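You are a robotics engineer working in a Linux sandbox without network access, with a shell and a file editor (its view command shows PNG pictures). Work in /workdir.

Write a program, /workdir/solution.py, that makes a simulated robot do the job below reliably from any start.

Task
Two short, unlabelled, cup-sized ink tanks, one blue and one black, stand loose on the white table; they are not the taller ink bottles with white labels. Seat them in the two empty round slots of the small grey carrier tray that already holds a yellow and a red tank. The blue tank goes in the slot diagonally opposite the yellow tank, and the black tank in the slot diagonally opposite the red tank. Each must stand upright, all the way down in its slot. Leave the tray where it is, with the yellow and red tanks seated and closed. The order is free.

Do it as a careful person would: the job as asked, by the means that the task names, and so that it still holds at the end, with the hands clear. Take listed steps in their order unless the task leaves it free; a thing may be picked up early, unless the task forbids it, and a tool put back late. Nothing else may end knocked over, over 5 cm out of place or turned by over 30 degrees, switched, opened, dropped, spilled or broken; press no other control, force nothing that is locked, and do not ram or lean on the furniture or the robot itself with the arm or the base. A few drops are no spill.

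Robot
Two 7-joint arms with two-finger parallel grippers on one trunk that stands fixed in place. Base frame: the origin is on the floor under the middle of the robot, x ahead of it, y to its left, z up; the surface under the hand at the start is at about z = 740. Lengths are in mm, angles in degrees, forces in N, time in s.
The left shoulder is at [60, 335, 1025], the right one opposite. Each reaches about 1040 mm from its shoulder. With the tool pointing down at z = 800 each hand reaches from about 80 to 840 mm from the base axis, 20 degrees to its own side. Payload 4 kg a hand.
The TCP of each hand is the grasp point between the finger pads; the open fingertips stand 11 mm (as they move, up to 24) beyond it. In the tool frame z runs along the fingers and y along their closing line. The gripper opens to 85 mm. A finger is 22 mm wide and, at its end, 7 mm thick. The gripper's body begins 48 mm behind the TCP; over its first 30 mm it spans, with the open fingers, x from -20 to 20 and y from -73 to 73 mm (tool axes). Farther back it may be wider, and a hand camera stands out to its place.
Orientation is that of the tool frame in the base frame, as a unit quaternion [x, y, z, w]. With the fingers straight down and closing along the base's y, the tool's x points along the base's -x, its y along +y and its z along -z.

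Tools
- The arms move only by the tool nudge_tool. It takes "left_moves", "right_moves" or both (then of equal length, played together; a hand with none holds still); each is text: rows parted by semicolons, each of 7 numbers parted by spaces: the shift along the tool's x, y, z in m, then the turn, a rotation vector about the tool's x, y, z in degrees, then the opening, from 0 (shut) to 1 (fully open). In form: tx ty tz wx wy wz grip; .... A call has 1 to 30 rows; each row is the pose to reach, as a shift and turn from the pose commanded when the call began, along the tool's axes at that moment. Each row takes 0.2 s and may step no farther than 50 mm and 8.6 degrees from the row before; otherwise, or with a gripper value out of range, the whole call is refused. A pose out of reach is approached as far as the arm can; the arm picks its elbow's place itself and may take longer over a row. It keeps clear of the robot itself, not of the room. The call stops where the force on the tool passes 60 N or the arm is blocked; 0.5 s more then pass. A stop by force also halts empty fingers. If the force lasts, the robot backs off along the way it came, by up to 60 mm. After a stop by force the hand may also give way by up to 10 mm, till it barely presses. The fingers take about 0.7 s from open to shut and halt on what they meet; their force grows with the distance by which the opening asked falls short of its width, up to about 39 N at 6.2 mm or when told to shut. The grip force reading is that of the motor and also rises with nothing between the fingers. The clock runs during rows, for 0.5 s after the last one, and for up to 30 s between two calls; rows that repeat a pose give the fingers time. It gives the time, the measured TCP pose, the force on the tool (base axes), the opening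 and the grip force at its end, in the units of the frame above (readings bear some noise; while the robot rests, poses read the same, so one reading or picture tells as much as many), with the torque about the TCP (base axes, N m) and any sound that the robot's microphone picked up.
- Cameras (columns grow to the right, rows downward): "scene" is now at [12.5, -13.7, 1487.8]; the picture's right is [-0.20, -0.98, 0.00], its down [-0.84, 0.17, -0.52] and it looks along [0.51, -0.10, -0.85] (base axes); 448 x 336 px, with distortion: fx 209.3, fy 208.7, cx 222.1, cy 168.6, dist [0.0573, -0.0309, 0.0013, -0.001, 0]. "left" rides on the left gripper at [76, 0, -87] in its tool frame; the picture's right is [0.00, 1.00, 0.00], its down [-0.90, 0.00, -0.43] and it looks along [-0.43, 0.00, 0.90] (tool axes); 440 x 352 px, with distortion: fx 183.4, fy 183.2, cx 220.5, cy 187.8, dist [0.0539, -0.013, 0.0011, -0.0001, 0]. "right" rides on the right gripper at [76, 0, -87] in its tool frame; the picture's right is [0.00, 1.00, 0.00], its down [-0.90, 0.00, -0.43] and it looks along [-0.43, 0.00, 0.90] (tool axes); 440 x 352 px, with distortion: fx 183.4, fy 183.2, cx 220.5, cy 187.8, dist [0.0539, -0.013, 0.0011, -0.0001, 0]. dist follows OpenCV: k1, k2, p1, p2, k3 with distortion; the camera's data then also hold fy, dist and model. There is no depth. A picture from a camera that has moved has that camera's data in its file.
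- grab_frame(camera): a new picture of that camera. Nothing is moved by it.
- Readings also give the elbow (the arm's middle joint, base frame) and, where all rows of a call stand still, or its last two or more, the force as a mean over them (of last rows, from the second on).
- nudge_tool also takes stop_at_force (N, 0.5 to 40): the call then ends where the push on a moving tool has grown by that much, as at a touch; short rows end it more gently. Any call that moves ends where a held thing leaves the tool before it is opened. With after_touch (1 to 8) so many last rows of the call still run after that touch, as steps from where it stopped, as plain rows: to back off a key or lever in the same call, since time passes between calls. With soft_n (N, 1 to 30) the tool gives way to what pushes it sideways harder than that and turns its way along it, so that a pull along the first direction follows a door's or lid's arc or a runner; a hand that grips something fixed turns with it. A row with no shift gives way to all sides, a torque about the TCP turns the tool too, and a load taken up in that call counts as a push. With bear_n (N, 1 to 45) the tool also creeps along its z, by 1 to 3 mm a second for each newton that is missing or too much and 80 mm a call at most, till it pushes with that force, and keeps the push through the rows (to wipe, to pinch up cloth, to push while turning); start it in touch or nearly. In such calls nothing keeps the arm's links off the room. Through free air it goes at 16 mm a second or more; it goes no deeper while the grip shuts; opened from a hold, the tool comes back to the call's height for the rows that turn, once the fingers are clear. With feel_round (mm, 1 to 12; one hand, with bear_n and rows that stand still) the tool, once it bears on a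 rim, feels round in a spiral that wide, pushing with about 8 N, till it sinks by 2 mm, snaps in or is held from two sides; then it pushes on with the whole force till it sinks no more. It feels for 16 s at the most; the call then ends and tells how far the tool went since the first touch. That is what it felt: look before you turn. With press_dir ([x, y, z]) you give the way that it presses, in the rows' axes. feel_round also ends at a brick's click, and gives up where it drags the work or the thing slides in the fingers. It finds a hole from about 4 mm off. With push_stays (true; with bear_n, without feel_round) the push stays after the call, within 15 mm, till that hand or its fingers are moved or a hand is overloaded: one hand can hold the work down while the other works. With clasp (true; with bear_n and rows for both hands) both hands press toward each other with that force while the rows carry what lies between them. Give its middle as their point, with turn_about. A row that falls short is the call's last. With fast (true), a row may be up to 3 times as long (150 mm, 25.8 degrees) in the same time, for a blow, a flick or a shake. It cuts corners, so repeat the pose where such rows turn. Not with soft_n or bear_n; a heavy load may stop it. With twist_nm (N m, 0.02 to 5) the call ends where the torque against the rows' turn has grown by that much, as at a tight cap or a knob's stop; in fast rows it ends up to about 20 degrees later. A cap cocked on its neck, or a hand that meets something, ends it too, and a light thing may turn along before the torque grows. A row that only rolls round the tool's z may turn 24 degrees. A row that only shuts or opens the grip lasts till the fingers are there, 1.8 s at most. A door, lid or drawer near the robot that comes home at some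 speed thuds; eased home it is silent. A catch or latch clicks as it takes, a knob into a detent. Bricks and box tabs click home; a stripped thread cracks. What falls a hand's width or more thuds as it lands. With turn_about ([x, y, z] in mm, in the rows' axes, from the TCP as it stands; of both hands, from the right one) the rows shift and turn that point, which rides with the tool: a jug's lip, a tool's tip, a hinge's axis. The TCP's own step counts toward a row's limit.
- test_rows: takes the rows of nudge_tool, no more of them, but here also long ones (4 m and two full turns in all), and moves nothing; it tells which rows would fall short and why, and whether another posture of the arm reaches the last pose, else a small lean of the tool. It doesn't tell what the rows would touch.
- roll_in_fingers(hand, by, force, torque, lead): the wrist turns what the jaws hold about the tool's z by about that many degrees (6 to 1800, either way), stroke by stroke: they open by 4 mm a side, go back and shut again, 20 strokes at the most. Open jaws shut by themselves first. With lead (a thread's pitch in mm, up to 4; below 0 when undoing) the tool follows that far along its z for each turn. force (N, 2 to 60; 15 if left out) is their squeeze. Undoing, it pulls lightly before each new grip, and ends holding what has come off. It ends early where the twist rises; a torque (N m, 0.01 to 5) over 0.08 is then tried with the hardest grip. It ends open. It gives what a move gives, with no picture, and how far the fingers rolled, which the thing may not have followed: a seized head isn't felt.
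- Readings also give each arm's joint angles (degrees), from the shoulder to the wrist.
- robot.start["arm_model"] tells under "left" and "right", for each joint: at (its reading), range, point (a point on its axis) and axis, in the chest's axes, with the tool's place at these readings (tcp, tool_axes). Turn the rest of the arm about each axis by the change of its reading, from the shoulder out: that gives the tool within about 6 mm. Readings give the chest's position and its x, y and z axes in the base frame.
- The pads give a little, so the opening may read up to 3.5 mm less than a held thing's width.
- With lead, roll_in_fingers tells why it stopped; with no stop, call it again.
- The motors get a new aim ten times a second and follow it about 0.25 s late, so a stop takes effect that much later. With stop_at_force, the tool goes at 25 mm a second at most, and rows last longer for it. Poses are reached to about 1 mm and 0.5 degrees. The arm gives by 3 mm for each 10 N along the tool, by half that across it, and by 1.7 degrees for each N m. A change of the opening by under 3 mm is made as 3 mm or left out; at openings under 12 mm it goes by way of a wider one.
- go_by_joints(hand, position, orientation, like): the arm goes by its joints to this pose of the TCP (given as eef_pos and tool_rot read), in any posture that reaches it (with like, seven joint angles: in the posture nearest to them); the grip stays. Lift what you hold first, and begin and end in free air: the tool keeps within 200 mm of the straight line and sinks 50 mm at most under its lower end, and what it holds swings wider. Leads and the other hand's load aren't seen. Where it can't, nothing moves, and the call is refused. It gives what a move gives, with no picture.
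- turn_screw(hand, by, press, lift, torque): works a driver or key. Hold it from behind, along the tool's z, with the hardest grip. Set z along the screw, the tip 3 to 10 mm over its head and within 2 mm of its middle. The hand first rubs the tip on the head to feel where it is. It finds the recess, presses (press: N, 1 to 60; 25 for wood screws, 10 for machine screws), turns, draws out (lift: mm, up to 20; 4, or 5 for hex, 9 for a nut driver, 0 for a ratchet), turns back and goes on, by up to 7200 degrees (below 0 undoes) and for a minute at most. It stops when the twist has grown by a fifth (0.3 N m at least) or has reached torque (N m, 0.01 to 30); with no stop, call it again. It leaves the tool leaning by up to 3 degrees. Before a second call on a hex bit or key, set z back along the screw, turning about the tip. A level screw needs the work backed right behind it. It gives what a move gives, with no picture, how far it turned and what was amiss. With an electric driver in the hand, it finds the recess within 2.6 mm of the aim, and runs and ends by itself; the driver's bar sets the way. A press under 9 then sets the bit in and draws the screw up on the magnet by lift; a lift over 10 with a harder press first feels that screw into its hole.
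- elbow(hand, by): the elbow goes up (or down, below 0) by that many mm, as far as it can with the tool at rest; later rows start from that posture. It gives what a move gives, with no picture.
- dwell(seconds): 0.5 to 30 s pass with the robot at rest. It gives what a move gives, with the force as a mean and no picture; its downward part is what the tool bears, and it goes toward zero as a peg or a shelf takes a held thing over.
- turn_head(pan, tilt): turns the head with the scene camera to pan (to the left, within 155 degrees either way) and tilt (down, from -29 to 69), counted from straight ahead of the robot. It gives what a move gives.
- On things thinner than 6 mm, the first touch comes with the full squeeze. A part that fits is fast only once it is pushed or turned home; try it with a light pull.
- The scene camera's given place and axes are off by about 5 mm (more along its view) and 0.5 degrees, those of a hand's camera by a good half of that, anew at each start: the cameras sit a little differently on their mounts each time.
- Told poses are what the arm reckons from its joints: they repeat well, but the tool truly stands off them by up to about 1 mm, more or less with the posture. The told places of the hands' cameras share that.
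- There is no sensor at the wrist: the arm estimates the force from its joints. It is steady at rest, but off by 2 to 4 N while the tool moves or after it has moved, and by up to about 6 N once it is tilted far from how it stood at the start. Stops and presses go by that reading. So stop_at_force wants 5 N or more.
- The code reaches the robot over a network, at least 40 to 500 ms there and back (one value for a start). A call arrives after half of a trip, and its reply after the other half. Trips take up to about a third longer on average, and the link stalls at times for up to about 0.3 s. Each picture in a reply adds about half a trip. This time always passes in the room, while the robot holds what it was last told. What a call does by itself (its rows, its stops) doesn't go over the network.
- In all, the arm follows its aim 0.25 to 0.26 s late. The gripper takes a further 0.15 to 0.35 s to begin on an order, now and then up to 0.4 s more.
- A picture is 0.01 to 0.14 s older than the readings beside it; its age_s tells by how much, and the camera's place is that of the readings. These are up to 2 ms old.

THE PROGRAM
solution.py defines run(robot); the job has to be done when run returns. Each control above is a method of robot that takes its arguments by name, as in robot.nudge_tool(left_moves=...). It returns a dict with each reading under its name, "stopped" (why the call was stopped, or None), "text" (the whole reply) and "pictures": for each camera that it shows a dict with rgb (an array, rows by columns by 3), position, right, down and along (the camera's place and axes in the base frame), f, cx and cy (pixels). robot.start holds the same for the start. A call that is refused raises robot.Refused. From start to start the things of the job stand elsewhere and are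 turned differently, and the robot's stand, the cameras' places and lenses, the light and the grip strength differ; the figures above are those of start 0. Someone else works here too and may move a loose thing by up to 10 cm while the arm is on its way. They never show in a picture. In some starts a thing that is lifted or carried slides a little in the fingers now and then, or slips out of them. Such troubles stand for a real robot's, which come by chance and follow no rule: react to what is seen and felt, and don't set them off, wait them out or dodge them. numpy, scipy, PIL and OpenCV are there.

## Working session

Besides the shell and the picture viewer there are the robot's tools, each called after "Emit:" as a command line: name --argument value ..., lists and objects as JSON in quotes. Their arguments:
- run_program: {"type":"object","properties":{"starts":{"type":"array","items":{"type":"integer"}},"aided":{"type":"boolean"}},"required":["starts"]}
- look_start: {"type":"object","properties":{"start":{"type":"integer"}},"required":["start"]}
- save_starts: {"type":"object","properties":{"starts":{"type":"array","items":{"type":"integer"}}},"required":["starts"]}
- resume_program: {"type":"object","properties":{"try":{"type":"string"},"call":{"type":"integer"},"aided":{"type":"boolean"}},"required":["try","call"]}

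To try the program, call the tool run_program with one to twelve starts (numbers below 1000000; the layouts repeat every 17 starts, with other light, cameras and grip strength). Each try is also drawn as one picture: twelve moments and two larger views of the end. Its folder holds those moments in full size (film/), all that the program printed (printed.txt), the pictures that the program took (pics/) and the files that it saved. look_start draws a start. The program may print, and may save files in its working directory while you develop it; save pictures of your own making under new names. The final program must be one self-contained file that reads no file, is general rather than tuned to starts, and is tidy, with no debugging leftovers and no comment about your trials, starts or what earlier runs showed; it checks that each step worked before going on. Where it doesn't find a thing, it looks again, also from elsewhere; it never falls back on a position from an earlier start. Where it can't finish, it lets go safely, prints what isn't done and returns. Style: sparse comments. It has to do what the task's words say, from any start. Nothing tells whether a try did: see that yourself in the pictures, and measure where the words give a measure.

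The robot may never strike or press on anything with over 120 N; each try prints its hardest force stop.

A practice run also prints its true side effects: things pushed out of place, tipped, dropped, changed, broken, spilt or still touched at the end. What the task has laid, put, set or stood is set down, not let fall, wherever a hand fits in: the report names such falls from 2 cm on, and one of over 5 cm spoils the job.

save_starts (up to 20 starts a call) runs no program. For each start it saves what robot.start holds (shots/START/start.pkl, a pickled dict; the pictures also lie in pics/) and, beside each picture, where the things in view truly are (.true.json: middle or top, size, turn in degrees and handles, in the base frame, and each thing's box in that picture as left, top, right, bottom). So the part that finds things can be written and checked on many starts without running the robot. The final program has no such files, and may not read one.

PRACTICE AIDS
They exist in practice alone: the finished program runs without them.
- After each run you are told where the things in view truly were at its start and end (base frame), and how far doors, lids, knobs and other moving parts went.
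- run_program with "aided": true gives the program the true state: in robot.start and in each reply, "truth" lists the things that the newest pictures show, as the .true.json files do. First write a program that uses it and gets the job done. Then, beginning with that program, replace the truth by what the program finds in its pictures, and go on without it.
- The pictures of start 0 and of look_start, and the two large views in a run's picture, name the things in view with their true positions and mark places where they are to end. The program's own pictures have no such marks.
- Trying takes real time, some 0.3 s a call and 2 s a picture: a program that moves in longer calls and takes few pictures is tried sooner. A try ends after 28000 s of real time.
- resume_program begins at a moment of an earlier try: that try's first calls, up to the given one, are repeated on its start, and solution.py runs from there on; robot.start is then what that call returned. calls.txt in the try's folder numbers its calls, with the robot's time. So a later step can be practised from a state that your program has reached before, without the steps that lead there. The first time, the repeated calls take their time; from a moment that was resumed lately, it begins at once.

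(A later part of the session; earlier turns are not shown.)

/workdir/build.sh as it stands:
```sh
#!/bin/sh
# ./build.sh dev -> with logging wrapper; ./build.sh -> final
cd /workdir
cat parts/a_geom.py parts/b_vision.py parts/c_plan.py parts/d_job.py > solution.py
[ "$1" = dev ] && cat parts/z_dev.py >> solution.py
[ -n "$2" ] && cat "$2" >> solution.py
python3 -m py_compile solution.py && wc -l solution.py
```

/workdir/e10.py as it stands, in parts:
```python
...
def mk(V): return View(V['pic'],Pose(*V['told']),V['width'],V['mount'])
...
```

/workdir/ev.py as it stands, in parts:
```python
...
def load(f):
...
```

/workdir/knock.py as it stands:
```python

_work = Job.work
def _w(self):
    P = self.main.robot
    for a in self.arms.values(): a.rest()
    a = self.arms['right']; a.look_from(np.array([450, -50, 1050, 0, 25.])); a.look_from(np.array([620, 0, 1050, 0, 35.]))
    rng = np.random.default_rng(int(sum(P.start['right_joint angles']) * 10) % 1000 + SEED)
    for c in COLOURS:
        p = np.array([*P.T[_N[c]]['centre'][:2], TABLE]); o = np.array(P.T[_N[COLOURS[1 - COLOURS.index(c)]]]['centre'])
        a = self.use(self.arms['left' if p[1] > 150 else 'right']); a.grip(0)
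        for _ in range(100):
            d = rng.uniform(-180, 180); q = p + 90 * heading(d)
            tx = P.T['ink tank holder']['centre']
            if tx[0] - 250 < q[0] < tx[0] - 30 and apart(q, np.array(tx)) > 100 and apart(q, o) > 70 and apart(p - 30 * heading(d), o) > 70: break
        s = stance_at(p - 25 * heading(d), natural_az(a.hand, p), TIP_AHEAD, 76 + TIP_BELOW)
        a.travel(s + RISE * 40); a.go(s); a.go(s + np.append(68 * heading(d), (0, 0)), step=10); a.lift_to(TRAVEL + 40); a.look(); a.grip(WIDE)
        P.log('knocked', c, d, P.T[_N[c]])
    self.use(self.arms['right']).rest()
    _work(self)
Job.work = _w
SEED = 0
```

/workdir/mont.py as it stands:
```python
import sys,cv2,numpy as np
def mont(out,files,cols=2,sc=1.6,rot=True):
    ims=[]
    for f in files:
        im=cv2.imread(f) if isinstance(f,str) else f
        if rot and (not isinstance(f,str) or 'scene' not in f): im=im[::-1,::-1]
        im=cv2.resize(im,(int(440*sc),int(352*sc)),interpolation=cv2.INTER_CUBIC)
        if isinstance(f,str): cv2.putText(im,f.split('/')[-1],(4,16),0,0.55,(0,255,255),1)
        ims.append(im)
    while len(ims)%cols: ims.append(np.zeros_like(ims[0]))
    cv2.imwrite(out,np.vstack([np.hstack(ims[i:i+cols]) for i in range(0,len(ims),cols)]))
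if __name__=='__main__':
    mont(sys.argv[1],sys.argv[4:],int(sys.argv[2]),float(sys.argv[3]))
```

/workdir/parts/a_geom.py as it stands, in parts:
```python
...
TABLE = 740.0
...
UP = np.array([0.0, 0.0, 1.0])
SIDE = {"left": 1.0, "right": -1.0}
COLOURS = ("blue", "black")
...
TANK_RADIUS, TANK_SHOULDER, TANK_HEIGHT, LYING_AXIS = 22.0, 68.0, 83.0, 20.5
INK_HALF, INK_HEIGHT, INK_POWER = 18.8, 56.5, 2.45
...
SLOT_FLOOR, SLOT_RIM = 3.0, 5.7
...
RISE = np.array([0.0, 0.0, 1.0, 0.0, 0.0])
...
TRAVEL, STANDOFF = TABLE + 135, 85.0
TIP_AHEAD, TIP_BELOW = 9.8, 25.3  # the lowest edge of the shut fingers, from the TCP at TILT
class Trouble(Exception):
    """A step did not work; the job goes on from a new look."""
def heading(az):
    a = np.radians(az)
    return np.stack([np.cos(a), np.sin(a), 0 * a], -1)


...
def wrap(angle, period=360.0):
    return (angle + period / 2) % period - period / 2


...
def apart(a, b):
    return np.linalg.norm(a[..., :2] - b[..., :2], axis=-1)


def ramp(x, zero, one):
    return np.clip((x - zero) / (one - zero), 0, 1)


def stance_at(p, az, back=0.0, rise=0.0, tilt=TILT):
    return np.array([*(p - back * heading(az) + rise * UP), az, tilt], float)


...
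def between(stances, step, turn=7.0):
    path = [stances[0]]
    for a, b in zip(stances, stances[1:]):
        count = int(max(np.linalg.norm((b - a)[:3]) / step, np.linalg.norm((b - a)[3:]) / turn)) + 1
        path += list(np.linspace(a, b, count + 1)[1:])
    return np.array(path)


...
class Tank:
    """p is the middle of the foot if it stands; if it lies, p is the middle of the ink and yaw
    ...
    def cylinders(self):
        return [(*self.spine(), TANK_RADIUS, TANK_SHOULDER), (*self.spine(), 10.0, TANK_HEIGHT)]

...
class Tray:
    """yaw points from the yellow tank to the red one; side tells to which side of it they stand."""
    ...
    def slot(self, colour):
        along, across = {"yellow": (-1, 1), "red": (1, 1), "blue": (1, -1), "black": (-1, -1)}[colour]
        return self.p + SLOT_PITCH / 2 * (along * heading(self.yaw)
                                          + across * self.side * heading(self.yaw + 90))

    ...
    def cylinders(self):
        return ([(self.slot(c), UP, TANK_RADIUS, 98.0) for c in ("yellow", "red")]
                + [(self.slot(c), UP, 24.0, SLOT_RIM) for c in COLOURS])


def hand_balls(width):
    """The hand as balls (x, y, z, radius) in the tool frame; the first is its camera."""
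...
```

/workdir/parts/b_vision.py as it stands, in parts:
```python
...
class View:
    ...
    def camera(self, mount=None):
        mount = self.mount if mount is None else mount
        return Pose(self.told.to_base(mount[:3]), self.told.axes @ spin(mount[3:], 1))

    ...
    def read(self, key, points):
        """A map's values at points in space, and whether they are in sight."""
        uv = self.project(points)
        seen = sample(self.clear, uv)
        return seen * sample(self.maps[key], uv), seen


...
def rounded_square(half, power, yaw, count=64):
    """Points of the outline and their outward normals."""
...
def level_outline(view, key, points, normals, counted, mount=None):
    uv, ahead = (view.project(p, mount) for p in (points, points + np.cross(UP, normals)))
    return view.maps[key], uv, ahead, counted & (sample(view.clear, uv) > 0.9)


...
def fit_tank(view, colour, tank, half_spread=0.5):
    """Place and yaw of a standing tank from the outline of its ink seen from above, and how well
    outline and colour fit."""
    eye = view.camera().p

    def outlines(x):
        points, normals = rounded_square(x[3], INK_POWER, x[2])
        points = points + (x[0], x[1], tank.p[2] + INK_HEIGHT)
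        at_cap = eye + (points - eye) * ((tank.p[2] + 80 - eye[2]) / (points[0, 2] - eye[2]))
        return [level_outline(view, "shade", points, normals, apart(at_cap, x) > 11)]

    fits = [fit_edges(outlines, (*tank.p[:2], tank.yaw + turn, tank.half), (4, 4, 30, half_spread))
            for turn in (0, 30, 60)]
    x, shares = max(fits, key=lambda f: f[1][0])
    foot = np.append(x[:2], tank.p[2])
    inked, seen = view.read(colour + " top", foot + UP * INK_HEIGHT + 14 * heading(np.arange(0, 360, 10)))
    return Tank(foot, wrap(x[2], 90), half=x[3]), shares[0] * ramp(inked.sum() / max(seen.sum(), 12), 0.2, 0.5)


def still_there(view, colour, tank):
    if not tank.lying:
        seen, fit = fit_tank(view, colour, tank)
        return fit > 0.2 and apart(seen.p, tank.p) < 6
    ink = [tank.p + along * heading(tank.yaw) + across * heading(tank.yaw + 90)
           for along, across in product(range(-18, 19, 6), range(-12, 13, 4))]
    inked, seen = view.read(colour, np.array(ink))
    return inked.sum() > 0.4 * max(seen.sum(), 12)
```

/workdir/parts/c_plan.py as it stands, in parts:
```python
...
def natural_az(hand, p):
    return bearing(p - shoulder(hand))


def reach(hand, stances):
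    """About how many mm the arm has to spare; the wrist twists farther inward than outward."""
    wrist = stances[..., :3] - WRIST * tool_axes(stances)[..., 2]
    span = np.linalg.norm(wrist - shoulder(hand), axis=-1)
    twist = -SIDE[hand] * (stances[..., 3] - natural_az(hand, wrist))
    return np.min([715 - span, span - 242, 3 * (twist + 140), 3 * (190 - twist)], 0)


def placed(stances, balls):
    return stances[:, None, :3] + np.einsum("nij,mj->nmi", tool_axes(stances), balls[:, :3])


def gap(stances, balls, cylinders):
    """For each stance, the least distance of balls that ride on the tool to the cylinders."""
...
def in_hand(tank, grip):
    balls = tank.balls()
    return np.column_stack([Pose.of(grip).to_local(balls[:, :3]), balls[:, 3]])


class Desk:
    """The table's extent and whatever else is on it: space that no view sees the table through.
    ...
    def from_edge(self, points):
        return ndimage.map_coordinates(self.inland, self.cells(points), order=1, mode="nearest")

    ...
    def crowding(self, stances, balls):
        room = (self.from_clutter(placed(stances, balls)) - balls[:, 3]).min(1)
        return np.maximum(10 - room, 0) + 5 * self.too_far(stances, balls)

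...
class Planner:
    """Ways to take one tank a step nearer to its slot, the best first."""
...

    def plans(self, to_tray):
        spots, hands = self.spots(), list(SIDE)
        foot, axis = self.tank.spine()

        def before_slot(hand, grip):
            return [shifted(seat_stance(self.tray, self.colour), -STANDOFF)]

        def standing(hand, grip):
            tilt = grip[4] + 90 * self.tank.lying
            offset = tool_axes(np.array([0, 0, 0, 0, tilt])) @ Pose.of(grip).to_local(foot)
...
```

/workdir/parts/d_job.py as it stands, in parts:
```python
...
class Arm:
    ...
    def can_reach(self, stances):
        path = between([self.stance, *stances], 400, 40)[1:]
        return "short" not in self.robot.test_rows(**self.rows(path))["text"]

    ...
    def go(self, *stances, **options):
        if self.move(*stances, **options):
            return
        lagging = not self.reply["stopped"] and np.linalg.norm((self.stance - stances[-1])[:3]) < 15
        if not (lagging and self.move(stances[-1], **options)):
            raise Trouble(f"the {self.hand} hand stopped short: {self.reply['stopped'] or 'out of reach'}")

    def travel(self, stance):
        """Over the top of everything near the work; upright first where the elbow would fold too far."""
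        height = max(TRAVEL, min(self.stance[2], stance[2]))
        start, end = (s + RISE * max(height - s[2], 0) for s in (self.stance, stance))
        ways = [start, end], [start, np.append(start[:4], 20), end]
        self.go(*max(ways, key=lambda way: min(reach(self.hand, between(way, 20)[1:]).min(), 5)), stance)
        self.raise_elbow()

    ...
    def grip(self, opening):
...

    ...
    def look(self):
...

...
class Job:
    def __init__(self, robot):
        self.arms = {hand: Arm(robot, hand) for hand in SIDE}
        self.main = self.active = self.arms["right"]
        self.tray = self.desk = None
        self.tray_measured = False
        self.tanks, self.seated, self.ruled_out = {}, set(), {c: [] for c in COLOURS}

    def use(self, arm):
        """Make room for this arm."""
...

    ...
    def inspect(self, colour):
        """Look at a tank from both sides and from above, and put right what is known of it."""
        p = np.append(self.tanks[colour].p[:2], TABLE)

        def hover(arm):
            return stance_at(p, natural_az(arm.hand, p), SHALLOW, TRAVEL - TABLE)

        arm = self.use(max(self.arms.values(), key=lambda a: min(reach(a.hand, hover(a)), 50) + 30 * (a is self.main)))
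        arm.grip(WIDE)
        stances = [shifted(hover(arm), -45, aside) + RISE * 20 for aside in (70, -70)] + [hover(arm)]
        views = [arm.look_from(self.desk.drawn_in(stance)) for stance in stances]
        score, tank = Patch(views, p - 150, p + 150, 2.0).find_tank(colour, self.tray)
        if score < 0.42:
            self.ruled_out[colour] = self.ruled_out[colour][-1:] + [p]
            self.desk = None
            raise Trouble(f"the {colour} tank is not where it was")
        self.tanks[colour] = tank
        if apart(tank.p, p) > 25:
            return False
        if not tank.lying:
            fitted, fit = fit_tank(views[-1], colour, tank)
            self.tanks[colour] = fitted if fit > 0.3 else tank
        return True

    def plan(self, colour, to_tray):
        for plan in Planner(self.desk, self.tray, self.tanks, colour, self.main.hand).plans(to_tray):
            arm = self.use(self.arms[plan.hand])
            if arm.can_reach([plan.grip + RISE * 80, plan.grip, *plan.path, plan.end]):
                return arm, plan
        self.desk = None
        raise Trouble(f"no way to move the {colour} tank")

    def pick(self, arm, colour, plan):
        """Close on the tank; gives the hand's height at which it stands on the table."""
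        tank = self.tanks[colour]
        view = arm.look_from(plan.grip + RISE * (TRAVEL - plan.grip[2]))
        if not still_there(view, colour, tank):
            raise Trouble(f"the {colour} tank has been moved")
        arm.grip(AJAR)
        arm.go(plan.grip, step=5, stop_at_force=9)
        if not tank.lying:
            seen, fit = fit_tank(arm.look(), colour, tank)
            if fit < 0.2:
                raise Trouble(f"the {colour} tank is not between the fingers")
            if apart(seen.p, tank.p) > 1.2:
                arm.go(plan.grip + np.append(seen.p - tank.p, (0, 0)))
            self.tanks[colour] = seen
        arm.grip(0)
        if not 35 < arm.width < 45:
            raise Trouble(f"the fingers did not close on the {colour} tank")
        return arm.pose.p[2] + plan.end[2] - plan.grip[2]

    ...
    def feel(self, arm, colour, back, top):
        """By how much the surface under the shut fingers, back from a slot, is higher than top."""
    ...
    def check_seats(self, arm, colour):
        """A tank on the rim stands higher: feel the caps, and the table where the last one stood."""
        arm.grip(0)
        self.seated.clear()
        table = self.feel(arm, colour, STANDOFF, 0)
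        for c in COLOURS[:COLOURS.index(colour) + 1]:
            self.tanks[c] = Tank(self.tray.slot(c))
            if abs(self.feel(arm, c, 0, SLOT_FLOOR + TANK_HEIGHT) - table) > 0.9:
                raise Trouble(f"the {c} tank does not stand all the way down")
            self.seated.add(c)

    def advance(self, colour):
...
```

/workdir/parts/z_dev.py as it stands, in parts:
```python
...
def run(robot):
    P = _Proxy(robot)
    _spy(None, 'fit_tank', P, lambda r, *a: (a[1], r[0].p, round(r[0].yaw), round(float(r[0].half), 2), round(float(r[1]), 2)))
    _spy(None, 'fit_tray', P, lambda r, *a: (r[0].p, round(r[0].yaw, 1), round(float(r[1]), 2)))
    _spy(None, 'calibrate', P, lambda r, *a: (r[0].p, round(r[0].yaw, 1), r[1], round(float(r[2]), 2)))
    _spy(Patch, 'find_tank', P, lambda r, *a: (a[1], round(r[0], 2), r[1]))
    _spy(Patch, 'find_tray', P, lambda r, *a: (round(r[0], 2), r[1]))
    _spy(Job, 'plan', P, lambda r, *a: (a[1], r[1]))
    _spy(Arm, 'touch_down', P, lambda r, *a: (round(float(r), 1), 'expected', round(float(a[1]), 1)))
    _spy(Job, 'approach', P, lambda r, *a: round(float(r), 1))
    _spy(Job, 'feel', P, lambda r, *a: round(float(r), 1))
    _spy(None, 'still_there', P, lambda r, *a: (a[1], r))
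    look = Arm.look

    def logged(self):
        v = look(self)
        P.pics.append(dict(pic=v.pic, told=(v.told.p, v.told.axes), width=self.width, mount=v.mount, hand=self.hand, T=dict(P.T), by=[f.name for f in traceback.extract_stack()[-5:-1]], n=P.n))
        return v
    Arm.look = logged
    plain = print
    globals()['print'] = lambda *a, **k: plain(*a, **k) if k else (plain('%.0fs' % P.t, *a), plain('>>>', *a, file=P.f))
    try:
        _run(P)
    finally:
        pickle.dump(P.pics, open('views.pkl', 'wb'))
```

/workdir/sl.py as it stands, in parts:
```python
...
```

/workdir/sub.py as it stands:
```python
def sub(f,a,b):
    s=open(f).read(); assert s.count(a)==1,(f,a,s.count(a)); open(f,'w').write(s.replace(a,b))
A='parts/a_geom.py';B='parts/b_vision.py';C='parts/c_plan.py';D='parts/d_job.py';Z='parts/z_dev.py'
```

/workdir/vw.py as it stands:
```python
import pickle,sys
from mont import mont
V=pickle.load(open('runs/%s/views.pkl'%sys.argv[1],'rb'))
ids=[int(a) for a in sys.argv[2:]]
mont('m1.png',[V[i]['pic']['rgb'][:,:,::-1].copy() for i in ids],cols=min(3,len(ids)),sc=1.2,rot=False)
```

```bash
cd /workdir && cat > /tmp/p2.py <<'EOF'
import sys; sys.path.insert(0,'/workdir')
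from sub import *
sub(B, '''    eye = view.camera().p

    def outlines(x):
        points, normals = rounded_square(x[3], INK_POWER, x[2])
        points = points + (x[0], x[1], tank.p[2] + INK_HEIGHT)
        at_cap = eye + (points - eye) * ((tank.p[2] + 80 - eye[2]) / (points[0, 2] - eye[2]))
        return [level_outline(view, "shade", points, normals, apart(at_cap, x) > 11)]
''', '''    eye = view.camera().p

    def past_cap(points, foot):
        return apart(eye + (points - eye) * ((tank.p[2] + 80 - eye[2]) / (points[0, 2] - eye[2])), foot) > 11

    def outlines(x):
        points, normals = rounded_square(x[3], INK_POWER, x[2])
        points = points + (x[0], x[1], tank.p[2] + INK_HEIGHT)
        return [level_outline(view, "shade", points, normals, past_cap(points, x))]
''')
sub(B, '''    inked, seen = view.read(colour + " top", foot + UP * INK_HEIGHT + 14 * heading(np.arange(0, 360, 10)))
    return Tank(foot, wrap(x[2], 90), half=x[3]), shares[0] * ramp(inked.sum() / max(seen.sum(), 12), 0.2, 0.5)
''', '''    ring = foot + UP * INK_HEIGHT + 14 * heading(np.arange(0, 360, 10))
    inked, seen = (values @ past_cap(ring, foot) for values in view.read(colour + " top", ring))
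    return Tank(foot, wrap(x[2], 90), half=x[3]), shares[0] * ramp(inked / max(seen, 8), 0.1, 0.3)
''')
EOF
python3 /tmp/p2.py; python3 e10.py | grep -v '^  '; cat > e11.py <<'EOF'
from e10 import *
for run,ids,tp in (('018_start40',(54,55,58,59),(828,28)),('018_start45',(26,27,30,31),(829,-72))):
    V=pickle.load(open('runs/%s/views.pkl'%run,'rb'))
    for i in ids:
        v=mk(V[i]); res=[]
        for dx,dy in product((-12,-6,0,6,12),repeat=2):
            t,f=fit_tank(v,'black',Tank(np.array([tp[0]+dx,tp[1]+dy,740.])))
            res.append((round(float(f),2),np.round(t.p[:2]-tp).tolist(),round(t.half,1)))
        res.sort(reverse=True); far=[r for r in res if np.hypot(*r[1])>4]
        print(run,i,res[:2],'far',far[:2],len(far))
EOF
python3 e11.py
```

```text
inspect_hi 42 [[0.62, 0.69, 0.8, 0.91, 0.94], [0.35, 0.45, 0.67, 0.88, 0.9], [0.36, 0.41, 0.69, 0.89, 0.93]]
neg 168 [[0.0, 0.0, 0.0, 0.0, 0.2], [0.0, 0.0, 0.0, 0.03, 1.0], [0.0, 0.0, 0.0, 0.0, 1.0]]
pick_hi 42 [[0.64, 0.64, 0.8, 0.95, 0.95], [0.41, 0.48, 0.66, 0.98, 0.99], [0.33, 0.44, 0.7, 0.99, 1.0]]
pick 41 [[0.63, 0.65, 0.81, 0.92, 0.94], [0.29, 0.36, 0.46, 0.91, 0.94], [0.44, 0.5, 0.67, 0.93, 0.96]]
approach 42 [[0.55, 0.64, 0.83, 0.98, 1.0], [0.31, 0.35, 0.45, 0.52, 0.54], [0.54, 0.58, 0.71, 0.82, 0.82]]
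line_up 22 [[0.66, 0.72, 0.84, 0.94, 0.95], [0.32, 0.35, 0.42, 0.51, 0.52], [0.54, 0.56, 0.65, 0.79, 0.8]]
slot 12 [[0.5, 0.52, 0.58, 0.62, 0.64], [0.25, 0.26, 0.31, 0.37, 0.38], [0.35, 0.35, 0.39, 0.5, 0.51]]
018_start40 54 [(0.59, [1.0, 1.0], np.float64(20.1)), (0.58, [1.0, 1.0], np.float64(20.0))] far [(0.38, [0.0, 7.0], np.float64(19.8)), (0.35, [4.0, 7.0], np.float64(16.7))] 14
018_start40 55 [(0.56, [0.0, 1.0], np.float64(20.0)), (0.55, [-0.0, 1.0], np.float64(20.1))] far [(0.42, [2.0, 6.0], np.float64(17.3)), (0.3, [-12.0, 13.0], np.float64(17.8))] 15
018_start40 58 [(0.59, [-0.0, 1.0], np.float64(20.1)), (0.59, [-0.0, 1.0], np.float64(20.1))] far [(0.28, [10.0, 11.0], np.float64(17.5)), (0.25, [-5.0, 1.0], np.float64(19.0))] 15
018_start40 59 [(0.55, [0.0, 2.0], np.float64(19.9)), (0.55, [-0.0, 1.0], np.float64(20.0))] far [(0.45, [3.0, 6.0], np.float64(16.9)), (0.36, [12.0, 12.0], np.float64(17.4))] 15
018_start45 26 [(0.66, [3.0, 1.0], np.float64(19.8)), (0.62, [3.0, 1.0], np.float64(19.8))] far [(0.45, [6.0, -1.0], np.float64(18.9)), (0.44, [4.0, 3.0], np.float64(18.1))] 14
018_start45 27 [(0.61, [2.0, 1.0], np.float64(19.8)), (0.61, [2.0, 1.0], np.float64(19.8))] far [(0.45, [-1.0, -4.0], np.float64(18.2)), (0.42, [-1.0, -4.0], np.float64(18.2))] 16
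018_start45 30 [(0.58, [3.0, 1.0], np.float64(19.9)), (0.58, [2.0, 1.0], np.float64(19.9))] far [(0.42, [-1.0, -4.0], np.float64(18.3)), (0.19, [12.0, -1.0], np.float64(16.4))] 15
018_start45 31 [(0.61, [2.0, 1.0], np.float64(19.8)), (0.61, [2.0, 1.0], np.float64(19.8))] far [(0.41, [-1.0, -4.0], np.float64(18.1)), (0.4, [-1.0, -4.0], np.float64(18.0))] 16
```

```bash
cd /workdir && for s in 40 41 42 43 44 45 46 47; do echo $s $(grep -E '^find_tank' runs/018_start$s/full.txt | head -5 | sed -E "s/find_tank \('(...)[a-z]*', ([0-9.]+), Tank\(p=array\(\[ *([-0-9.]+) *, *([-0-9.]+).*/\1 \2 \3,\4 |/"); done
```

```text
40 blu 0.92 682.,395. | bla 0.84 757.,-25. | bla 0.6 761.,-27. | blu 0.95 686.,393. | blu 0.87 621.5,326. |
41 blu 0.91 670.,263. | bla 0.77 538.,-139. | blu 0.94 670.,261. | blu 0.85 763.5,-52.2 | bla 0.85 540.,-141. |
42 blu 0.89 472.,116. | bla 0.88 649.,-352. | blu 0.93 476.,116. | bla 0.79 653.,-354. | bla 0.61 665.7,-139.9 |
43 bla 0.79 760.,47. | blu 0.9 592.,122. | blu 0.94 592.,128. | blu 0.94 592.7,130.3 | blu 0.93 585.7,127.3 |
44 bla 0.8 784.,-271. | blu 0.91 739.,221. | blu 0.93 737.,221. | bla 0.75 778.,-273. | bla 0.8 780.1,-272.1 |
45 bla 0.72 637.,-274. | blu 0.82 625.,113. | blu 0.93 629.,117. | bla 0.84 635.,-280. | bla 0.5 839.5,-71.9 |
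46 bla 0.7 574.,-55. | blu 0.89 655.,23. | blu 0.92 657.,23. | bla 0.82 576.,-53. |
47 bla 0.75 679.,-154. | blu 0.87 748.,89. | bla 0.62 685.,-156. | bla 0.58 677.9,-155.4 | blu 0.83 752.,93. |
```

```bash
cd /workdir && cat > /tmp/p3.py <<'EOF'
import sys; sys.path.insert(0,'/workdir')
from sub import *
sub(B, '''def still_there(view, colour, tank):
    if not tank.lying:
        seen, fit = fit_tank(view, colour, tank)
        return fit > 0.2 and apart(seen.p, tank.p) < 6
''', '''def locate(view, colour, tank):
    """The standing tank near where it is thought to be, or None."""
    fits = [fit_tank(view, colour, tank)]
    if fits[0][1] < 0.6:
        fits += [fit_tank(view, colour, replace(tank, p=tank.p + (dx, dy, 0)))
                 for dx, dy in product(range(-12, 13, 6), repeat=2)]
    seen, fit = max(fits, key=lambda f: f[1])
    return seen if fit > 0.3 else None


def still_there(view, colour, tank):
    if not tank.lying:
        seen = locate(view, colour, tank)
        return seen is not None and apart(seen.p, tank.p) < 6
''')
sub(D, '''            fitted, fit = fit_tank(views[-1], colour, tank)
            self.tanks[colour] = fitted if fit > 0.3 else tank
''', '''            self.tanks[colour] = locate(views[-1], colour, tank) or tank
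''')
sub(D, '''            seen, fit = fit_tank(arm.look(), colour, tank)
            if fit < 0.2:
                raise''', '''            seen = locate(arm.look(), colour, tank)
            if seen is None or apart(seen.p, tank.p) > 9:
                raise''')
sub(D, '''        """A tank on the rim stands higher: feel the caps, and the table where the last one stood."""
        arm.grip(0)
        self.seated.clear()
        table = self.feel(arm, colour, STANDOFF, 0)
        for c in COLOURS[:COLOURS.index(colour) + 1]:
            self.tanks[c] = Tank(self.tray.slot(c))
            if abs(self.feel(arm, c, 0, SLOT_FLOOR + TANK_HEIGHT) - table) > 0.9:
                raise Trouble(f"the {c} tank does not stand all the way down")
            self.seated.add(c)
''', '''        """A tank on the rim stands higher: feel the new cap against the table, an earlier one against itself.

        The arm's own error is nearly as large, so more is allowed once a tank has been seated anew."""
        arm.grip(0)
        self.seated.clear()
        self.tanks[colour] = Tank(self.tray.slot(colour))
        self.levels[colour] = self.feel(arm, colour, STANDOFF, 0)
        for c in COLOURS[:COLOURS.index(colour) + 1]:
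            level = self.feel(arm, c, 0, SLOT_FLOOR + TANK_HEIGHT)
            if abs(level - self.levels[c]) > self.leeway[c]:
                self.leeway[c] = 1.6
                raise Trouble(f"the {c} tank may not stand all the way down")
            self.levels[c] = level
            self.seated.add(c)
''')
sub(D, '''{c: [] for c in COLOURS}
''', '''{c: [] for c in COLOURS}
        self.levels, self.leeway = {}, dict.fromkeys(COLOURS, 1.0)
''')
sub(D, '''        for plan in Planner(self.desk, self.tray, self.tanks, colour, self.main.hand).plans(to_tray):
            arm = self.use(self.arms[plan.hand])
            if arm.can_reach([plan.grip + RISE * 80, plan.grip, *plan.path, plan.end]):
                return arm, plan
        self.desk = None
        raise Trouble(f"no way to move the {colour} tank")
''', '''        planner = Planner(self.desk, self.tray, self.tanks, colour, self.main.hand)
        for plan in planner.plans(to_tray):
            arm = self.use(self.arms[plan.hand])
            if arm.can_reach([plan.grip + RISE * 80, plan.grip, *plan.path, plan.end]):
                return arm, plan
        self.desk = None
        if self.tanks[colour].lying:
            self.shove(planner.strokes())
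        raise Trouble(f"no grip fits the {colour} tank")

    def shove(self, strokes):
        for hand, start, end in strokes:
            arm, above = self.use(self.arms[hand]), start + RISE * (TRAVEL - start[2])
            if arm.can_reach([above, start, end]):
                arm.grip(0)
                arm.travel(above)
                arm.go(start, end, (start + end) / 2, step=5, stop_at_force=8)
                return
''')
sub(C, '''    def plans(self, to_tray):
''', '''    def strokes(self):
        """For a lying tank that no grip fits: ways to push it into the open with shut fingers, the best first."""
        tank, fingers, found = self.tank, hand_balls(0), []
        middle = np.append(tank.p[:2], TABLE)
        for hand, way, turn in product(SIDE, range(0, 360, 15), range(-90, 91, 45)):
            natural = natural_az(hand, middle)
            through = stance_at(middle, natural + wrap(way + turn - natural), TIP_AHEAD, TIP_BELOW + 12)
            line = through + np.outer(np.arange(-110, 70, 5), [*heading(way), 0, 0])
            stroke = line[max(np.argmax(gap(line, fingers, tank.cylinders()) < 10) - 1, 0):][:16]
            path = np.vstack([between([stroke[0] + RISE * 100, stroke[0]], 10), stroke])
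            pushed = gap(stroke[3:], in_hand(tank, stroke[3]), self.things)
            if (reach(hand, path).min() > 10 and gap(path, fingers, self.things).min() > 5 and pushed.min() >= min(pushed[0], 10)
                    and self.desk.from_edge(middle + 70 * heading(way)) > 60):
                balls = np.vstack([fingers, in_hand(tank, stroke[3])])
                cost = 5 * self.desk.crowding(stroke, balls).max() - pushed[-1] + 10 * heading(way)[0]
                found.append((cost, hand, stroke[0], stroke[-1]))
        return [f[1:] for f in sorted(found, key=lambda f: f[0])[:5]]

    def plans(self, to_tray):
''')
EOF
python3 /tmp/p3.py; sed -i "s/    _spy(None, 'fit_tank', P, lambda r, \*a: (a\[1\], r\[0\].p, round(r\[0\].yaw), round(float(r\[0\].half), 2), round(float(r\[1\]), 2)))/&\n    _spy(None, 'locate', P, lambda r, *a: (a[1], r))\n    _spy(Planner, 'strokes', P, lambda r, *a: r[:2])/" parts/z_dev.py; ./build.sh dev knock.py
```

```text
1229 solution.py
```

Emit:
run_program --starts '[9]' --aided true

```text
start 9: the program crashed; ended at 271 s after 142 calls; force stops 0; side effects: none; picture: runs/019_start9/film.png
truly, at the start (base frame, mm): sealed cyan ink tank middle [591.0, 126.0, 782.0], turned 129.0 degrees; cyan tank seat top [872.0, -22.0, 743.0], turned -90.0 degrees; sealed black ink tank middle [756.0, 51.0, 782.0], turned 23.0 degrees; black tank seat top [827.0, -22.0, 743.0], turned -90.0 degrees
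truly, at the end (base frame, mm): sealed cyan ink tank middle [873.0, -22.0, 785.0], turned 74.0 degrees; cyan tank seat top [873.0, -22.0, 743.0], turned -90.0 degrees; sealed black ink tank middle [759.0, 9.0, 759.0], turned 11.0 degrees; black tank seat top [828.0, -22.0, 743.0], turned -90.0 degrees; yellow tank stopper middle [828.0, 22.0, 825.0], turned -90.0 degrees; air filter middle [839.0, 12.0, 830.0], turned -90.0 degrees; air filter middle [861.0, 12.0, 830.0], turned -90.0 degrees; yellow ink tank middle [828.0, 22.0, 782.0], turned -90.0 degrees; magenta tank stopper middle [873.0, 22.0, 825.0], turned -90.0 degrees; magenta ink tank middle [873.0, 22.0, 782.0], turned -90.0 degrees; ink tank holder middle [850.0, 0.0, 746.0], turned -90.0 degrees; ink tube middle [904.0, 143.0, 829.0]; computer power button middle [928.0, -106.0, 826.0], slid to -0.0 (shut 0.0, open 2.0); funnel middle [875.0, -265.0, 769.0], turned -70.0 degrees; mouse button middle [1059.0, -86.0, 752.0], slid to -0.0 (shut 0.0, open 1.0); wireless mouse middle [1058.0, -85.0, 743.0], turned 8.0 degrees
truly, parts that move: start key slides from 0 (shut) to 1 (open) mm: -0 at the start, -0 to -0 on the way, -0 at the end; stop key slides from 0 (shut) to 1 (open) mm: -0 at the start, -0 to -0 on the way, -0 at the end; feed key slides from 0 (shut) to 1 (open) mm: -0 at the start, -0 to -0 on the way, -0 at the end; ink key slides from 0 (shut) to 1 (open) mm: -0 at the start, -0 to -0 on the way, -0 at the end; control panel turns from 0 (shut) to 72 (open) degrees: 57 at the start, 57 to 57 on the way, 57 at the end; mouse button slides from 0 (shut) to 1 (open) mm: -0 at the start, -0 to -0 on the way, -0 at the end; computer power button slides from 0 (shut) to 2 (open) mm: -0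 at the start, -0 to -0 on the way, -0 at the end; output tray slides from 0 (shut) to 160 (open) mm: 160 at the start, 160 to 160 on the way, 160 at the end
Traceback (most recent call last):
  File "solution.py", line 1206, in run
    _run(P)
    ~~~~^^^
  File "solution.py", line 1133, in run
    job.work()
    ~~~~~~~~^^
  File "solution.py", line 1227, in _w
    _work(self)
    ~~~~~^^^^^^
  File "solution.py", line 1121, in work
    self.advance(left[0])
    ~~~~~~~~~~~~^^^^^^^^^
  File "solution.py", line 1082, in advance
    arm, plan = self.plan(colour, not blockers)
                ~~~~~~~~~^^^^^^^^^^^^^^^^^^^^^^
  File "solution.py", line 1176, in g
    r = f(*a, **k)
  File "solution.py", line 956, in plan
    self.shove(planner.strokes())
               ~~~~~~~~~~~~~~~^^
  File "solution.py", line 1176, in g
    r = f(*a, **k)
  File "solution.py", line 666, in strokes
    and self.desk.from_edge(middle + 70 * heading(way)) > 60):
        ~~~~~~~~~~~~~~~~~~~^^^^^^^^^^^^^^^^^^^^^^^^^^^^
  File "solution.py", line 543, in from_edge
    return ndimage.map_coordinates(self.inland, self.cells(points), order=1, mode="nearest")
           ~~~~~~~~~~~~~~~~~~~~~~~^^^^^^^^^^^^^^^^^^^^^^^^^^^^^^^^^^^^^^^^^^^^^^^^^^^^^^^^^^
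RuntimeError: input and output rank must be > 0
```

```bash
cd /workdir && cat > /tmp/p4.py <<'EOF'
import sys; sys.path.insert(0,'/workdir')
from sub import *
sub(C, '''            pushed = gap(stroke[3:], in_hand(tank, stroke[3]), self.things)
            if (reach(hand, path).min() > 10 and gap(path, fingers, self.things).min() > 5 and pushed.min() >= min(pushed[0], 10)
                    and self.desk.from_edge(middle + 70 * heading(way)) > 60):
                balls = np.vstack([fingers, in_hand(tank, stroke[3])])
                cost = 5 * self.desk.crowding(stroke, balls).max() - pushed[-1] + 10 * heading(way)[0]
                found.append((cost, hand, stroke[0], stroke[-1]))
''', '''            pushed = in_hand(tank, stroke[3])
            room = gap(stroke[3:], pushed, self.things)
            if (reach(hand, path).min() > 10 and gap(path, fingers, self.things).min() > 5
                    and room.min() >= min(room[0], 10) and self.desk.from_edge(placed(stroke, pushed)).min() > 30):
                cost = 5 * self.desk.crowding(stroke, np.vstack([fingers, pushed])).max() - room[-1]
                found.append((cost, hand, stroke[0], stroke[-1]))
''')
EOF
python3 /tmp/p4.py; cat > e12.py <<'EOF'
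from e10 import *
import time
np.set_printoptions(precision=1, suppress=True, linewidth=200)
V=pickle.load(open('runs/019_start9/views.pkl','rb'))
views=[mk(v) for v in V if 'survey' in v['by'] or '<listcomp>' in v['by']][:7]
print(len(views))
tray=Tray(np.array([850,0,740.7]),0,1)
blue=Tank(tray.slot('blue'))
desk=Desk(views,tray,[Tank(np.array([641,153,760.]),25,True),Tank(np.array([760,14,760.]),-85,True)])
rng=np.random.default_rng(0)
for k in range(40):
    a=rng.uniform(120,270); p=tray.p+rng.uniform(70,130)*heading(a); p[2]=760.5
    t=Tank(p,rng.uniform(-180,180),True) if k else Tank(np.array([760,14,760.5]),-85,True)
    P=Planner(desk,tray,{'blue':blue,'black':t},'black','right')
    if gap(np.array([[0,0,0,0,0.]]),in_hand(t,np.array([0,0,0,0,0.])),P.things)[0]<0: continue
    t0=time.time(); pl=next(P.plans(True),None)
    print(t.p[:2],round(t.yaw),'plan' if pl else P.strokes()[:1],round(time.time()-t0,1))
EOF
python3 e12.py
```

```text
7
[760.  14.] -85 [('right', array([815.7, -29.5, 777.3,  60. ,  45. ]), array([750.8,   8. , 777.3,  60. ,  45. ]))] 0.4
[ 825.9 -103.6] 83 [('left', array([816.1, -28.6, 777.3,  -0. ,  45. ]), array([ 816.1, -103.6,  777.3,   -0. ,   45. ]))] 0.3
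[732.7 -46.3] 114 plan 0.1
[788.5 104.7] -168 plan 0.1
[797.6 -61.2] 131 [('left', array([768.8,   8.7, 777.3,  15. ,  45. ]), array([788.2, -63.7, 777.3,  15. ,  45. ]))] 0.3
[768.  -31.8] -28 plan 0.3
[764.7 -64.5] -42 plan 0.3
[ 849.1 -128.8] 67 [('right', array([839.3, -53.8, 777.3,   0. ,  45. ]), array([ 839.3, -128.8,  777.3,    0. ,   45. ]))] 0.3
[761.8 -67.9] -40 plan 0.2
[762.9  72.4] 9 plan 0.2
[753.6  23.1] 140 plan 0.3
[834.3 -90.1] 26 plan 0.4
[746.5  21.5] -58 plan 0.3
[726.6   2.7] -98 plan 0.1
[787.4 -41.4] 120 [('right', array([834.5, -79.9, 777.3,  60. ,  45. ]), array([769.5, -42.4, 777.3,  60. ,  45. ]))] 0.4
[805.4 -71.6] 136 [('left', array([776.5,  -1.7, 777.3,  15. ,  45. ]), array([795.9, -74.1, 777.3,  15. ,  45. ]))] 0.3
[793.5  70.3] -126 [('left', array([766.9,  -2.2, 777.3,  30. ,  45. ]), array([786.3,  70.2, 777.3,  30. ,  45. ]))] 0.3
[733.2 -15.5] -97 plan 0.1
[792.2  74.5] -109 [('left', array([762. ,  -0.3, 777.3, -15. ,  45. ]), array([781.5,  72.2, 777.3, -15. ,  45. ]))] 0.3
[777.7  75.9] -72 plan 0.2
[787.9 -53.6] 159 plan 0.1
[831.7 -94.7] 164 plan 0.1
[757.7 -24.7] 43 plan 0.2
[ 848.4 -126.9] -14 plan 0.3
[790.8 -80.4] 11 plan 0.3
[799.5 -80.3] 84 [('left', array([770.7, -10.4, 777.3,  15. ,  45. ]), array([790.1, -82.9, 777.3,  15. ,  45. ]))] 0.5
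[763.6 -91.6] -139 plan 0.2
[768.2 -95.3] 168 plan 0.1
[785.1 103.1] 173 plan 0.1
[841.2 -78.4] 170 plan 0.1
[ 816.1 -114.4] -7 plan 0.3
[743.1  50.2] 152 plan 0.1
[788.1  97.5] 5 plan 0.4
```

```bash
cd /workdir && ./build.sh dev knock.py
```

```text
1229 solution.py
```

Emit:
run_program --starts '[9,2,5]' --aided true

```text
start 9: the program ran to its end; ended at 529 s after 284 calls; force stops 0; side effects: none; picture: runs/020_start9/film.png
truly, at the start (base frame, mm): sealed cyan ink tank middle [591.0, 126.0, 782.0], turned 129.0 degrees; cyan tank seat top [872.0, -22.0, 743.0], turned -90.0 degrees; sealed black ink tank middle [756.0, 51.0, 782.0], turned 23.0 degrees; black tank seat top [827.0, -22.0, 743.0], turned -90.0 degrees
truly, at the end (base frame, mm): sealed cyan ink tank middle [872.0, -22.0, 785.0], turned 65.0 degrees; cyan tank seat top [872.0, -22.0, 743.0], turned -90.0 degrees; sealed black ink tank middle [827.0, -23.0, 785.0], turned 59.0 degrees; black tank seat top [827.0, -22.0, 743.0], turned -90.0 degrees
truly, parts that move: start key slides from 0 (shut) to 1 (open) mm: -0 at the start, -0 to -0 on the way, -0 at the end; stop key slides from 0 (shut) to 1 (open) mm: -0 at the start, -0 to -0 on the way, -0 at the end; feed key slides from 0 (shut) to 1 (open) mm: -0 at the start, -0 to -0 on the way, -0 at the end; ink key slides from 0 (shut) to 1 (open) mm: -0 at the start, -0 to -0 on the way, -0 at the end; control panel turns from 0 (shut) to 72 (open) degrees: 57 at the start, 57 to 57 on the way, 57 at the end; mouse button slides from 0 (shut) to 1 (open) mm: -0 at the start, -0 to -0 on the way, -0 at the end; computer power button slides from 0 (shut) to 2 (open) mm: -0 at the start,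 -0 to -0 on the way, -0 at the end; output tray slides from 0 (shut) to 160 (open) mm: 160 at the start, 160 to 160 on the way, 160 at the end
275s Trying again: no grip fits the black tank
529s The blue tank is seated.
529s The black tank is seated.

start 2: the program ran to its end; ended at 423 s after 219 calls; force stops 0; side effects: none; picture: runs/020_start2/film.png
truly, at the start (base frame, mm): sealed cyan ink tank middle [677.0, -65.0, 782.0], turned 76.0 degrees; cyan tank seat top [823.0, -22.0, 743.0], turned -90.0 degrees; sealed black ink tank middle [519.0, -179.0, 782.0], turned -82.0 degrees; black tank seat top [778.0, -22.0, 743.0], turned -90.0 degrees
truly, at the end (base frame, mm): sealed cyan ink tank middle [823.0, -22.0, 785.0], turned -174.0 degrees; sealed black ink tank middle [778.0, -21.0, 785.0], turned -90.0 degrees; black tank seat top [777.0, -22.0, 743.0], turned -90.0 degrees; spray bottle trigger middle [805.0, 636.0, 965.0], turned to -0.0 degrees (shut 0.0, open 20.0)
truly, parts that move: spray bottle trigger turns from 0 (shut) to 20 (open) degrees: -0 at the start, -0 to -0 on the way, -0 at the end; start key slides from 0 (shut) to 1 (open) mm: -0 at the start, -0 to -0 on the way, -0 at the end; mouse button slides from 0 (shut) to 1 (open) mm: -0 at the start, -0 to -0 on the way, -0 at the end; control panel turns from 0 (shut) to 72 (open) degrees: 57 at the start, 57 to 57 on the way, 57 at the end; computer power button slides from 0 (shut) to 2 (open) mm: -0 at the start, -0 to -0 on the way, -0 at the end; control key slides from 0 (shut) to 2 (open) mm: -0 at the start, -0 to -0 on the way, -0 at the end
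300s Trying again: the black tank has been moved
423s The blue tank is seated.
423s The black tank is seated.

start 5: the program ran to its end; ended at 821 s after 432 calls; force stops 0; side effects: none; picture: runs/020_start5/film.png
truly, at the start (base frame, mm): sealed cyan ink tank middle [794.0, 245.0, 782.0], turned 66.0 degrees; cyan tank seat top [872.0, -72.0, 743.0], turned -90.0 degrees; sealed black ink tank middle [748.0, -106.0, 782.0], turned -35.0 degrees; black tank seat top [827.0, -72.0, 743.0], turned -90.0 degrees; yellow tank stopper middle [827.0, -28.0, 825.0], turned -90.0 degrees; air filter middle [839.0, -38.0, 830.0], turned -90.0 degrees; air filter middle [861.0, -38.0, 830.0], turned -90.0 degrees; yellow ink tank middle [827.0, -28.0, 782.0], turned -90.0 degrees; magenta tank stopper middle [873.0, -28.0, 825.0], turned -90.0 degrees
truly, at the end (base frame, mm): sealed cyan ink tank middle [873.0, -72.0, 785.0], turned -86.0 degrees; sealed black ink tank middle [828.0, -72.0, 785.0], turned 89.0 degrees; black tank seat top [828.0, -72.0, 743.0], turned -90.0 degrees
truly, parts that move: stop key slides from 0 (shut) to 1 (open) mm: -0 at the start, -0 to -0 on the way, -0 at the end; scan key slides from 0 (shut) to 1 (open) mm: -0 at the start, -0 to -0 on the way, -0 at the end; start key slides from 0 (shut) to 1 (open) mm: -0 at the start, -0 to -0 on the way, -0 at the end; back key slides from 0 (shut) to 1 (open) mm: -0 at the start, -0 to -0 on the way, -0 at the end; control panel turns from 0 (shut) to 72 (open) degrees: 57 at the start, 57 to 57 on the way, 57 at the end; menu key slides from 0 (shut) to 1 (open) mm: -0 at the start, -0 to -0 on the way, -0 at the end; ink key slides from 0 (shut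) to 1 (open) mm: -0 at the start, -0 to -0 on the way, -0 at the end; feed key slides from 0 (shut) to 1 (open) mm: -0 at the start, -0 to -0 on the way, -0 at the end
157s Trying again: the black tank slipped, or the hand was stopped
211s Trying again: the blue tank slipped, or the hand was stopped
394s Trying again: the blue tank slipped, or the hand was stopped
499s Trying again: the black tank has been moved
544s Trying again: the black tank slipped, or the hand was stopped
599s Trying again: the fingers did not close on the black tank
639s Trying again: the black tank slipped, or the hand was stopped
821s The blue tank is seated.
821s The black tank is seated.
```

```bash
cd /workdir && python3 sl.py 020 | cut -c1-400; grep -E '^find_tank|^locate|>>>' runs/020_start2/full.txt | sed -E 's/array|np.float64//g' | cut -c1-150 | tail -14;  grep -E '^find_tank|>>>| pic ' runs/020_start5/full.txt | sed -E 's/array|np.float64//g' | awk '/ pic /{l=$0;next} /find_tank/{print l} {print}' | cut -c1-150 | tail -36
```

```text
020_start2 
  blue r - tilt-25. t777.4 
  blue r T tilt45. t792.5 [h18.74 f0.82 tray1.0] s0.9 t795.8 F-0.1 F-0.1 
  black r T tilt45. <the black tank has been moved> 
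  black r T tilt45. t792.4 [h18.75 f1.0 tray1.0] s0.5 t795.7 F-0.3 F0.1 F-0.1
020_start5 
  black l - tilt40. <the black tank slipped, or the hand was stopped> 
  blue l - tilt-25. <the blue tank slipped, or the hand was stopped> 
  blue l - tilt-25. t783.6 
  blue r T tilt45. t822.1 
  blue r T tilt45. <the blue tank slipped, or the hand was stopped> t823.0 
  blue r T tilt45. t791.4 [h18.89 f0.93 tray1.0] s0.6 t794.5 F-0.9 F-0.7 
  black r T tilt45. <the black tank has been moved> 
  black r - tilt20. <the black tank slipped, or the hand was stopped> 
  black r T tilt45. <the fingers did not close on the black tank> 
  black r - tilt-25. <the black tank slipped, or the hand was stopped> 
  black r - tilt-25. t782.3 
  black r T tilt45. t796.0 [h19.08 f0.93 tray1.0] s1.2 t799.1 F-0.8 F-0.6 F-0.6
020_start9 
  blue l - tilt-18. t783.0 
  blue r T tilt45. t792.5 [h18.29 f0.58 tray1.0] s0.0 t795.8 F-0.6 F0.0 <no grip fits the black tank> 
  black r - tilt40. t770.6 
  black l - tilt-25. t777.5 
  black r T tilt45. t791.9 [h18.64 f0.64 tray1.0] s0.0 t795.8 F-0.4 F0.3 F0.2
find_tank ('blue', 0.93, Tank(p=([566.9, -72.3, 740. ]), yaw=0.0, lying=False, half=18.8))
locate ('blue', Tank(p=([564.7, -73. , 740. ]), yaw=(1.1635683456105426), lying=False, half=(20.071810426070115)))
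locate ('blue', Tank(p=([564.8, -73. , 740. ]), yaw=(2.3862900622795635), lying=False, half=(20.075878534221204)))
locate ('blue', Tank(p=([563.8, -74.2, 740. ]), yaw=(-3.5791560221316274), lying=False, half=(18.829180538365502)))
find_tank ('black', 0.89, Tank(p=([ 534., -198.,  740.]), yaw=0.0, lying=False, half=18.8))
locate ('black', Tank(p=([ 530.5, -195.9,  740. ]), yaw=(8.660277640909001), lying=False, half=(19.245217482978838)))
locate ('black', None)
>>> Trying again: the black tank has been moved
find_tank ('black', 0.87, Tank(p=([ 528.5, -193.9,  740. ]), yaw=0.0, lying=False, half=18.8))
locate ('black', Tank(p=([ 525.9, -196.2,  740. ]), yaw=(11.66985700432513), lying=False, half=(19.38306886416937)))
locate ('black', Tank(p=([ 525.7, -195.5,  740. ]), yaw=(5.5352609964638475), lying=False, half=(19.534352831849194)))
locate ('black', Tank(p=([ 526.4, -196.1,  740. ]), yaw=(10.276678919479593), lying=False, half=(19.10046917063856)))
>>> The blue tank is seated.
>>> The black tank is seated.
    #92 pic 20 [('blue', [737.0, 250.0, 760.0], 85.0, 91), ('black', [748.0, -187.0, 759.0], -176.0, 91)]
find_tank ('blue', 0.84, Tank(p=([750. , 249. , 760.5]), yaw=175, lying=True, half=18.8))
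>>> Trying again: the blue tank slipped, or the hand was stopped
    #115 pic 24 [('blue', [745.0, 246.0, 759.0], 89.0, 91), ('black', [748.0, -187.0, 759.0], -176.0, 91)]
find_tank ('blue', 0.86, Tank(p=([759.8, 247.4, 760.5]), yaw=175, lying=True, half=18.8))
    #122 pic 27 [('blue', [745.0, 246.0, 759.0], 89.0, 91), ('black', [748.0, -187.0, 759.0], -176.0, 91)]
find_tank ('blue', 0.84, Tank(p=([759.8, 247.4, 760.5]), yaw=175, lying=True, half=18.8))
    #156 pic 31 [('blue', [720.0, 215.0, 782.0], -101.0, 0), ('black', [748.0, -187.0, 759.0], -176.0, 91)]
find_tank ('blue', 0.93, Tank(p=([721.3, 218.7, 740. ]), yaw=0.0, lying=False, half=18.8))
    #187 pic 36 [('blue', [811.0, -139.0, 782.0], -81.0, 0), ('black', [749.0, -191.0, 759.0], -179.0, 91)]
find_tank ('blue', 0.91, Tank(p=([ 813.1, -139.7,  740. ]), yaw=0.0, lying=False, half=18.8))
>>> Trying again: the blue tank slipped, or the hand was stopped
    #212 pic 41 [('blue', [815.0, -138.0, 782.0], -101.0, 0), ('black', [749.0, -191.0, 759.0], -179.0, 91)]
find_tank ('blue', 0.9, Tank(p=([ 818.8, -138.1,  740. ]), yaw=0.0, lying=False, half=18.8))
    #258 pic 48 [('blue', [873.0, -72.0, 785.0], -86.0, 0), ('black', [749.0, -191.0, 759.0], -179.0, 91)]
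find_tank ('black', 0.72, Tank(p=([ 739.9, -183.9,  740. ]), yaw=0.0, lying=False, half=18.8))
>>> Trying again: the black tank has been moved
    #274 pic 52 [('blue', [873.0, -72.0, 785.0], -86.0, 0), ('black', [749.0, -191.0, 759.0], -179.0, 91)]
find_tank ('black', 0.74, Tank(p=([ 747.1, -181.3,  760.5]), yaw=-65, lying=True, half=18.8))
>>> Trying again: the black tank slipped, or the hand was stopped
    #299 pic 56 [('blue', [873.0, -72.0, 785.0], -86.0, 0), ('black', [750.0, -184.0, 759.0], -176.0, 91)]
find_tank ('black', 0.68, Tank(p=([ 748. , -172.8,  760.5]), yaw=-65, lying=True, half=18.8))
    #306 pic 59 [('blue', [873.0, -72.0, 785.0], -86.0, 0), ('black', [750.0, -184.0, 759.0], -176.0, 91)]
find_tank ('black', 0.73, Tank(p=([ 740. , -174.8,  740. ]), yaw=0.0, lying=False, half=18.8))
>>> Trying again: the fingers did not close on the black tank
    #327 pic 64 [('blue', [873.0, -72.0, 785.0], -86.0, 0), ('black', [741.0, -172.0, 759.0], 155.0, 91)]
find_tank ('black', 0.71, Tank(p=([ 743.9, -161.1,  760.5]), yaw=-95, lying=True, half=18.8))
>>> Trying again: the black tank slipped, or the hand was stopped
    #347 pic 68 [('blue', [873.0, -72.0, 785.0], -86.0, 0), ('black', [744.0, -166.0, 759.0], 12.0, 91)]
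find_tank ('black', 0.68, Tank(p=([ 746.2, -155.1,  760.5]), yaw=-100, lying=True, half=18.8))
    #354 pic 71 [('blue', [873.0, -72.0, 785.0], -86.0, 0), ('black', [744.0, -166.0, 759.0], 12.0, 91)]
find_tank ('black', 0.7, Tank(p=([ 746.2, -157.1,  760.5]), yaw=-100, lying=True, half=18.8))
    #385 pic 75 [('blue', [873.0, -72.0, 785.0], -86.0, 0), ('black', [690.0, -272.0, 782.0], 9.0, 0)]
find_tank ('black', 0.81, Tank(p=([ 693.7, -275.1,  740. ]), yaw=0.0, lying=False, half=18.8))
>>> The blue tank is seated.
>>> The black tank is seated.
```

```bash
cd /workdir && grep -n -B12 -A3 "None" runs/020_start2/full.txt | grep -E ' pic |fit_tank|locate|plan' | cut -c1-170 | head; grep -B30 "None" runs/020_start2/full.txt | grep ' pic ' | tail -2; python3 - <<'EOF'
import re
L=open('runs/020_start2/full.txt').read().split('\n')
k=[i for i,l in enumerate(L) if 'None' in l and l.startswith('locate')][0]
ids=[int(re.search(r' pic (\d+)',l)[1]) for l in L[:k] if ' pic ' in l][-2:]
print(ids)
import os; os.system('python3 vw.py 020_start2 %d %d %d'%(*ids,ids[-1]+4))
EOF
```

```text
204-fit_tank ('black', array([ 530.9, -191.5,  740. ]), 12, 19.26, 0.0)
205-fit_tank ('black', array([ 531.8, -188.9,  740. ]), -7, 19.2, 0.0)
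206-fit_tank ('black', array([ 530.1, -203.7,  740. ]), 39, 19.15, 0.0)
207-fit_tank ('black', array([ 531.7, -198.1,  740. ]), 14, 19.19, 0.0)
208-fit_tank ('black', array([ 531.2, -195.1,  740. ]), -4, 19.16, 0.0)
209-fit_tank ('black', array([ 530.8, -191.1,  740. ]), 21, 19.16, 0.0)
210-fit_tank ('black', array([ 535.8, -184.7,  740. ]), 41, 19.04, 0.0)
211-fit_tank ('black', array([ 535.3, -209. ,  740. ]), 18, 19.13, 0.0)
212-fit_tank ('black', array([ 542.6, -202. ,  740. ]), 9, 19.25, 0.0)
213-fit_tank ('black', array([ 542.5, -195.9,  740. ]), 9, 19.25, 0.0)
    #156 pic 28 [('blue', [823.0, -22.0, 785.0], -174.0, 0), ('black', [526.0, -197.0, 782.0], -78.0, 0)]
[27, 28]
```

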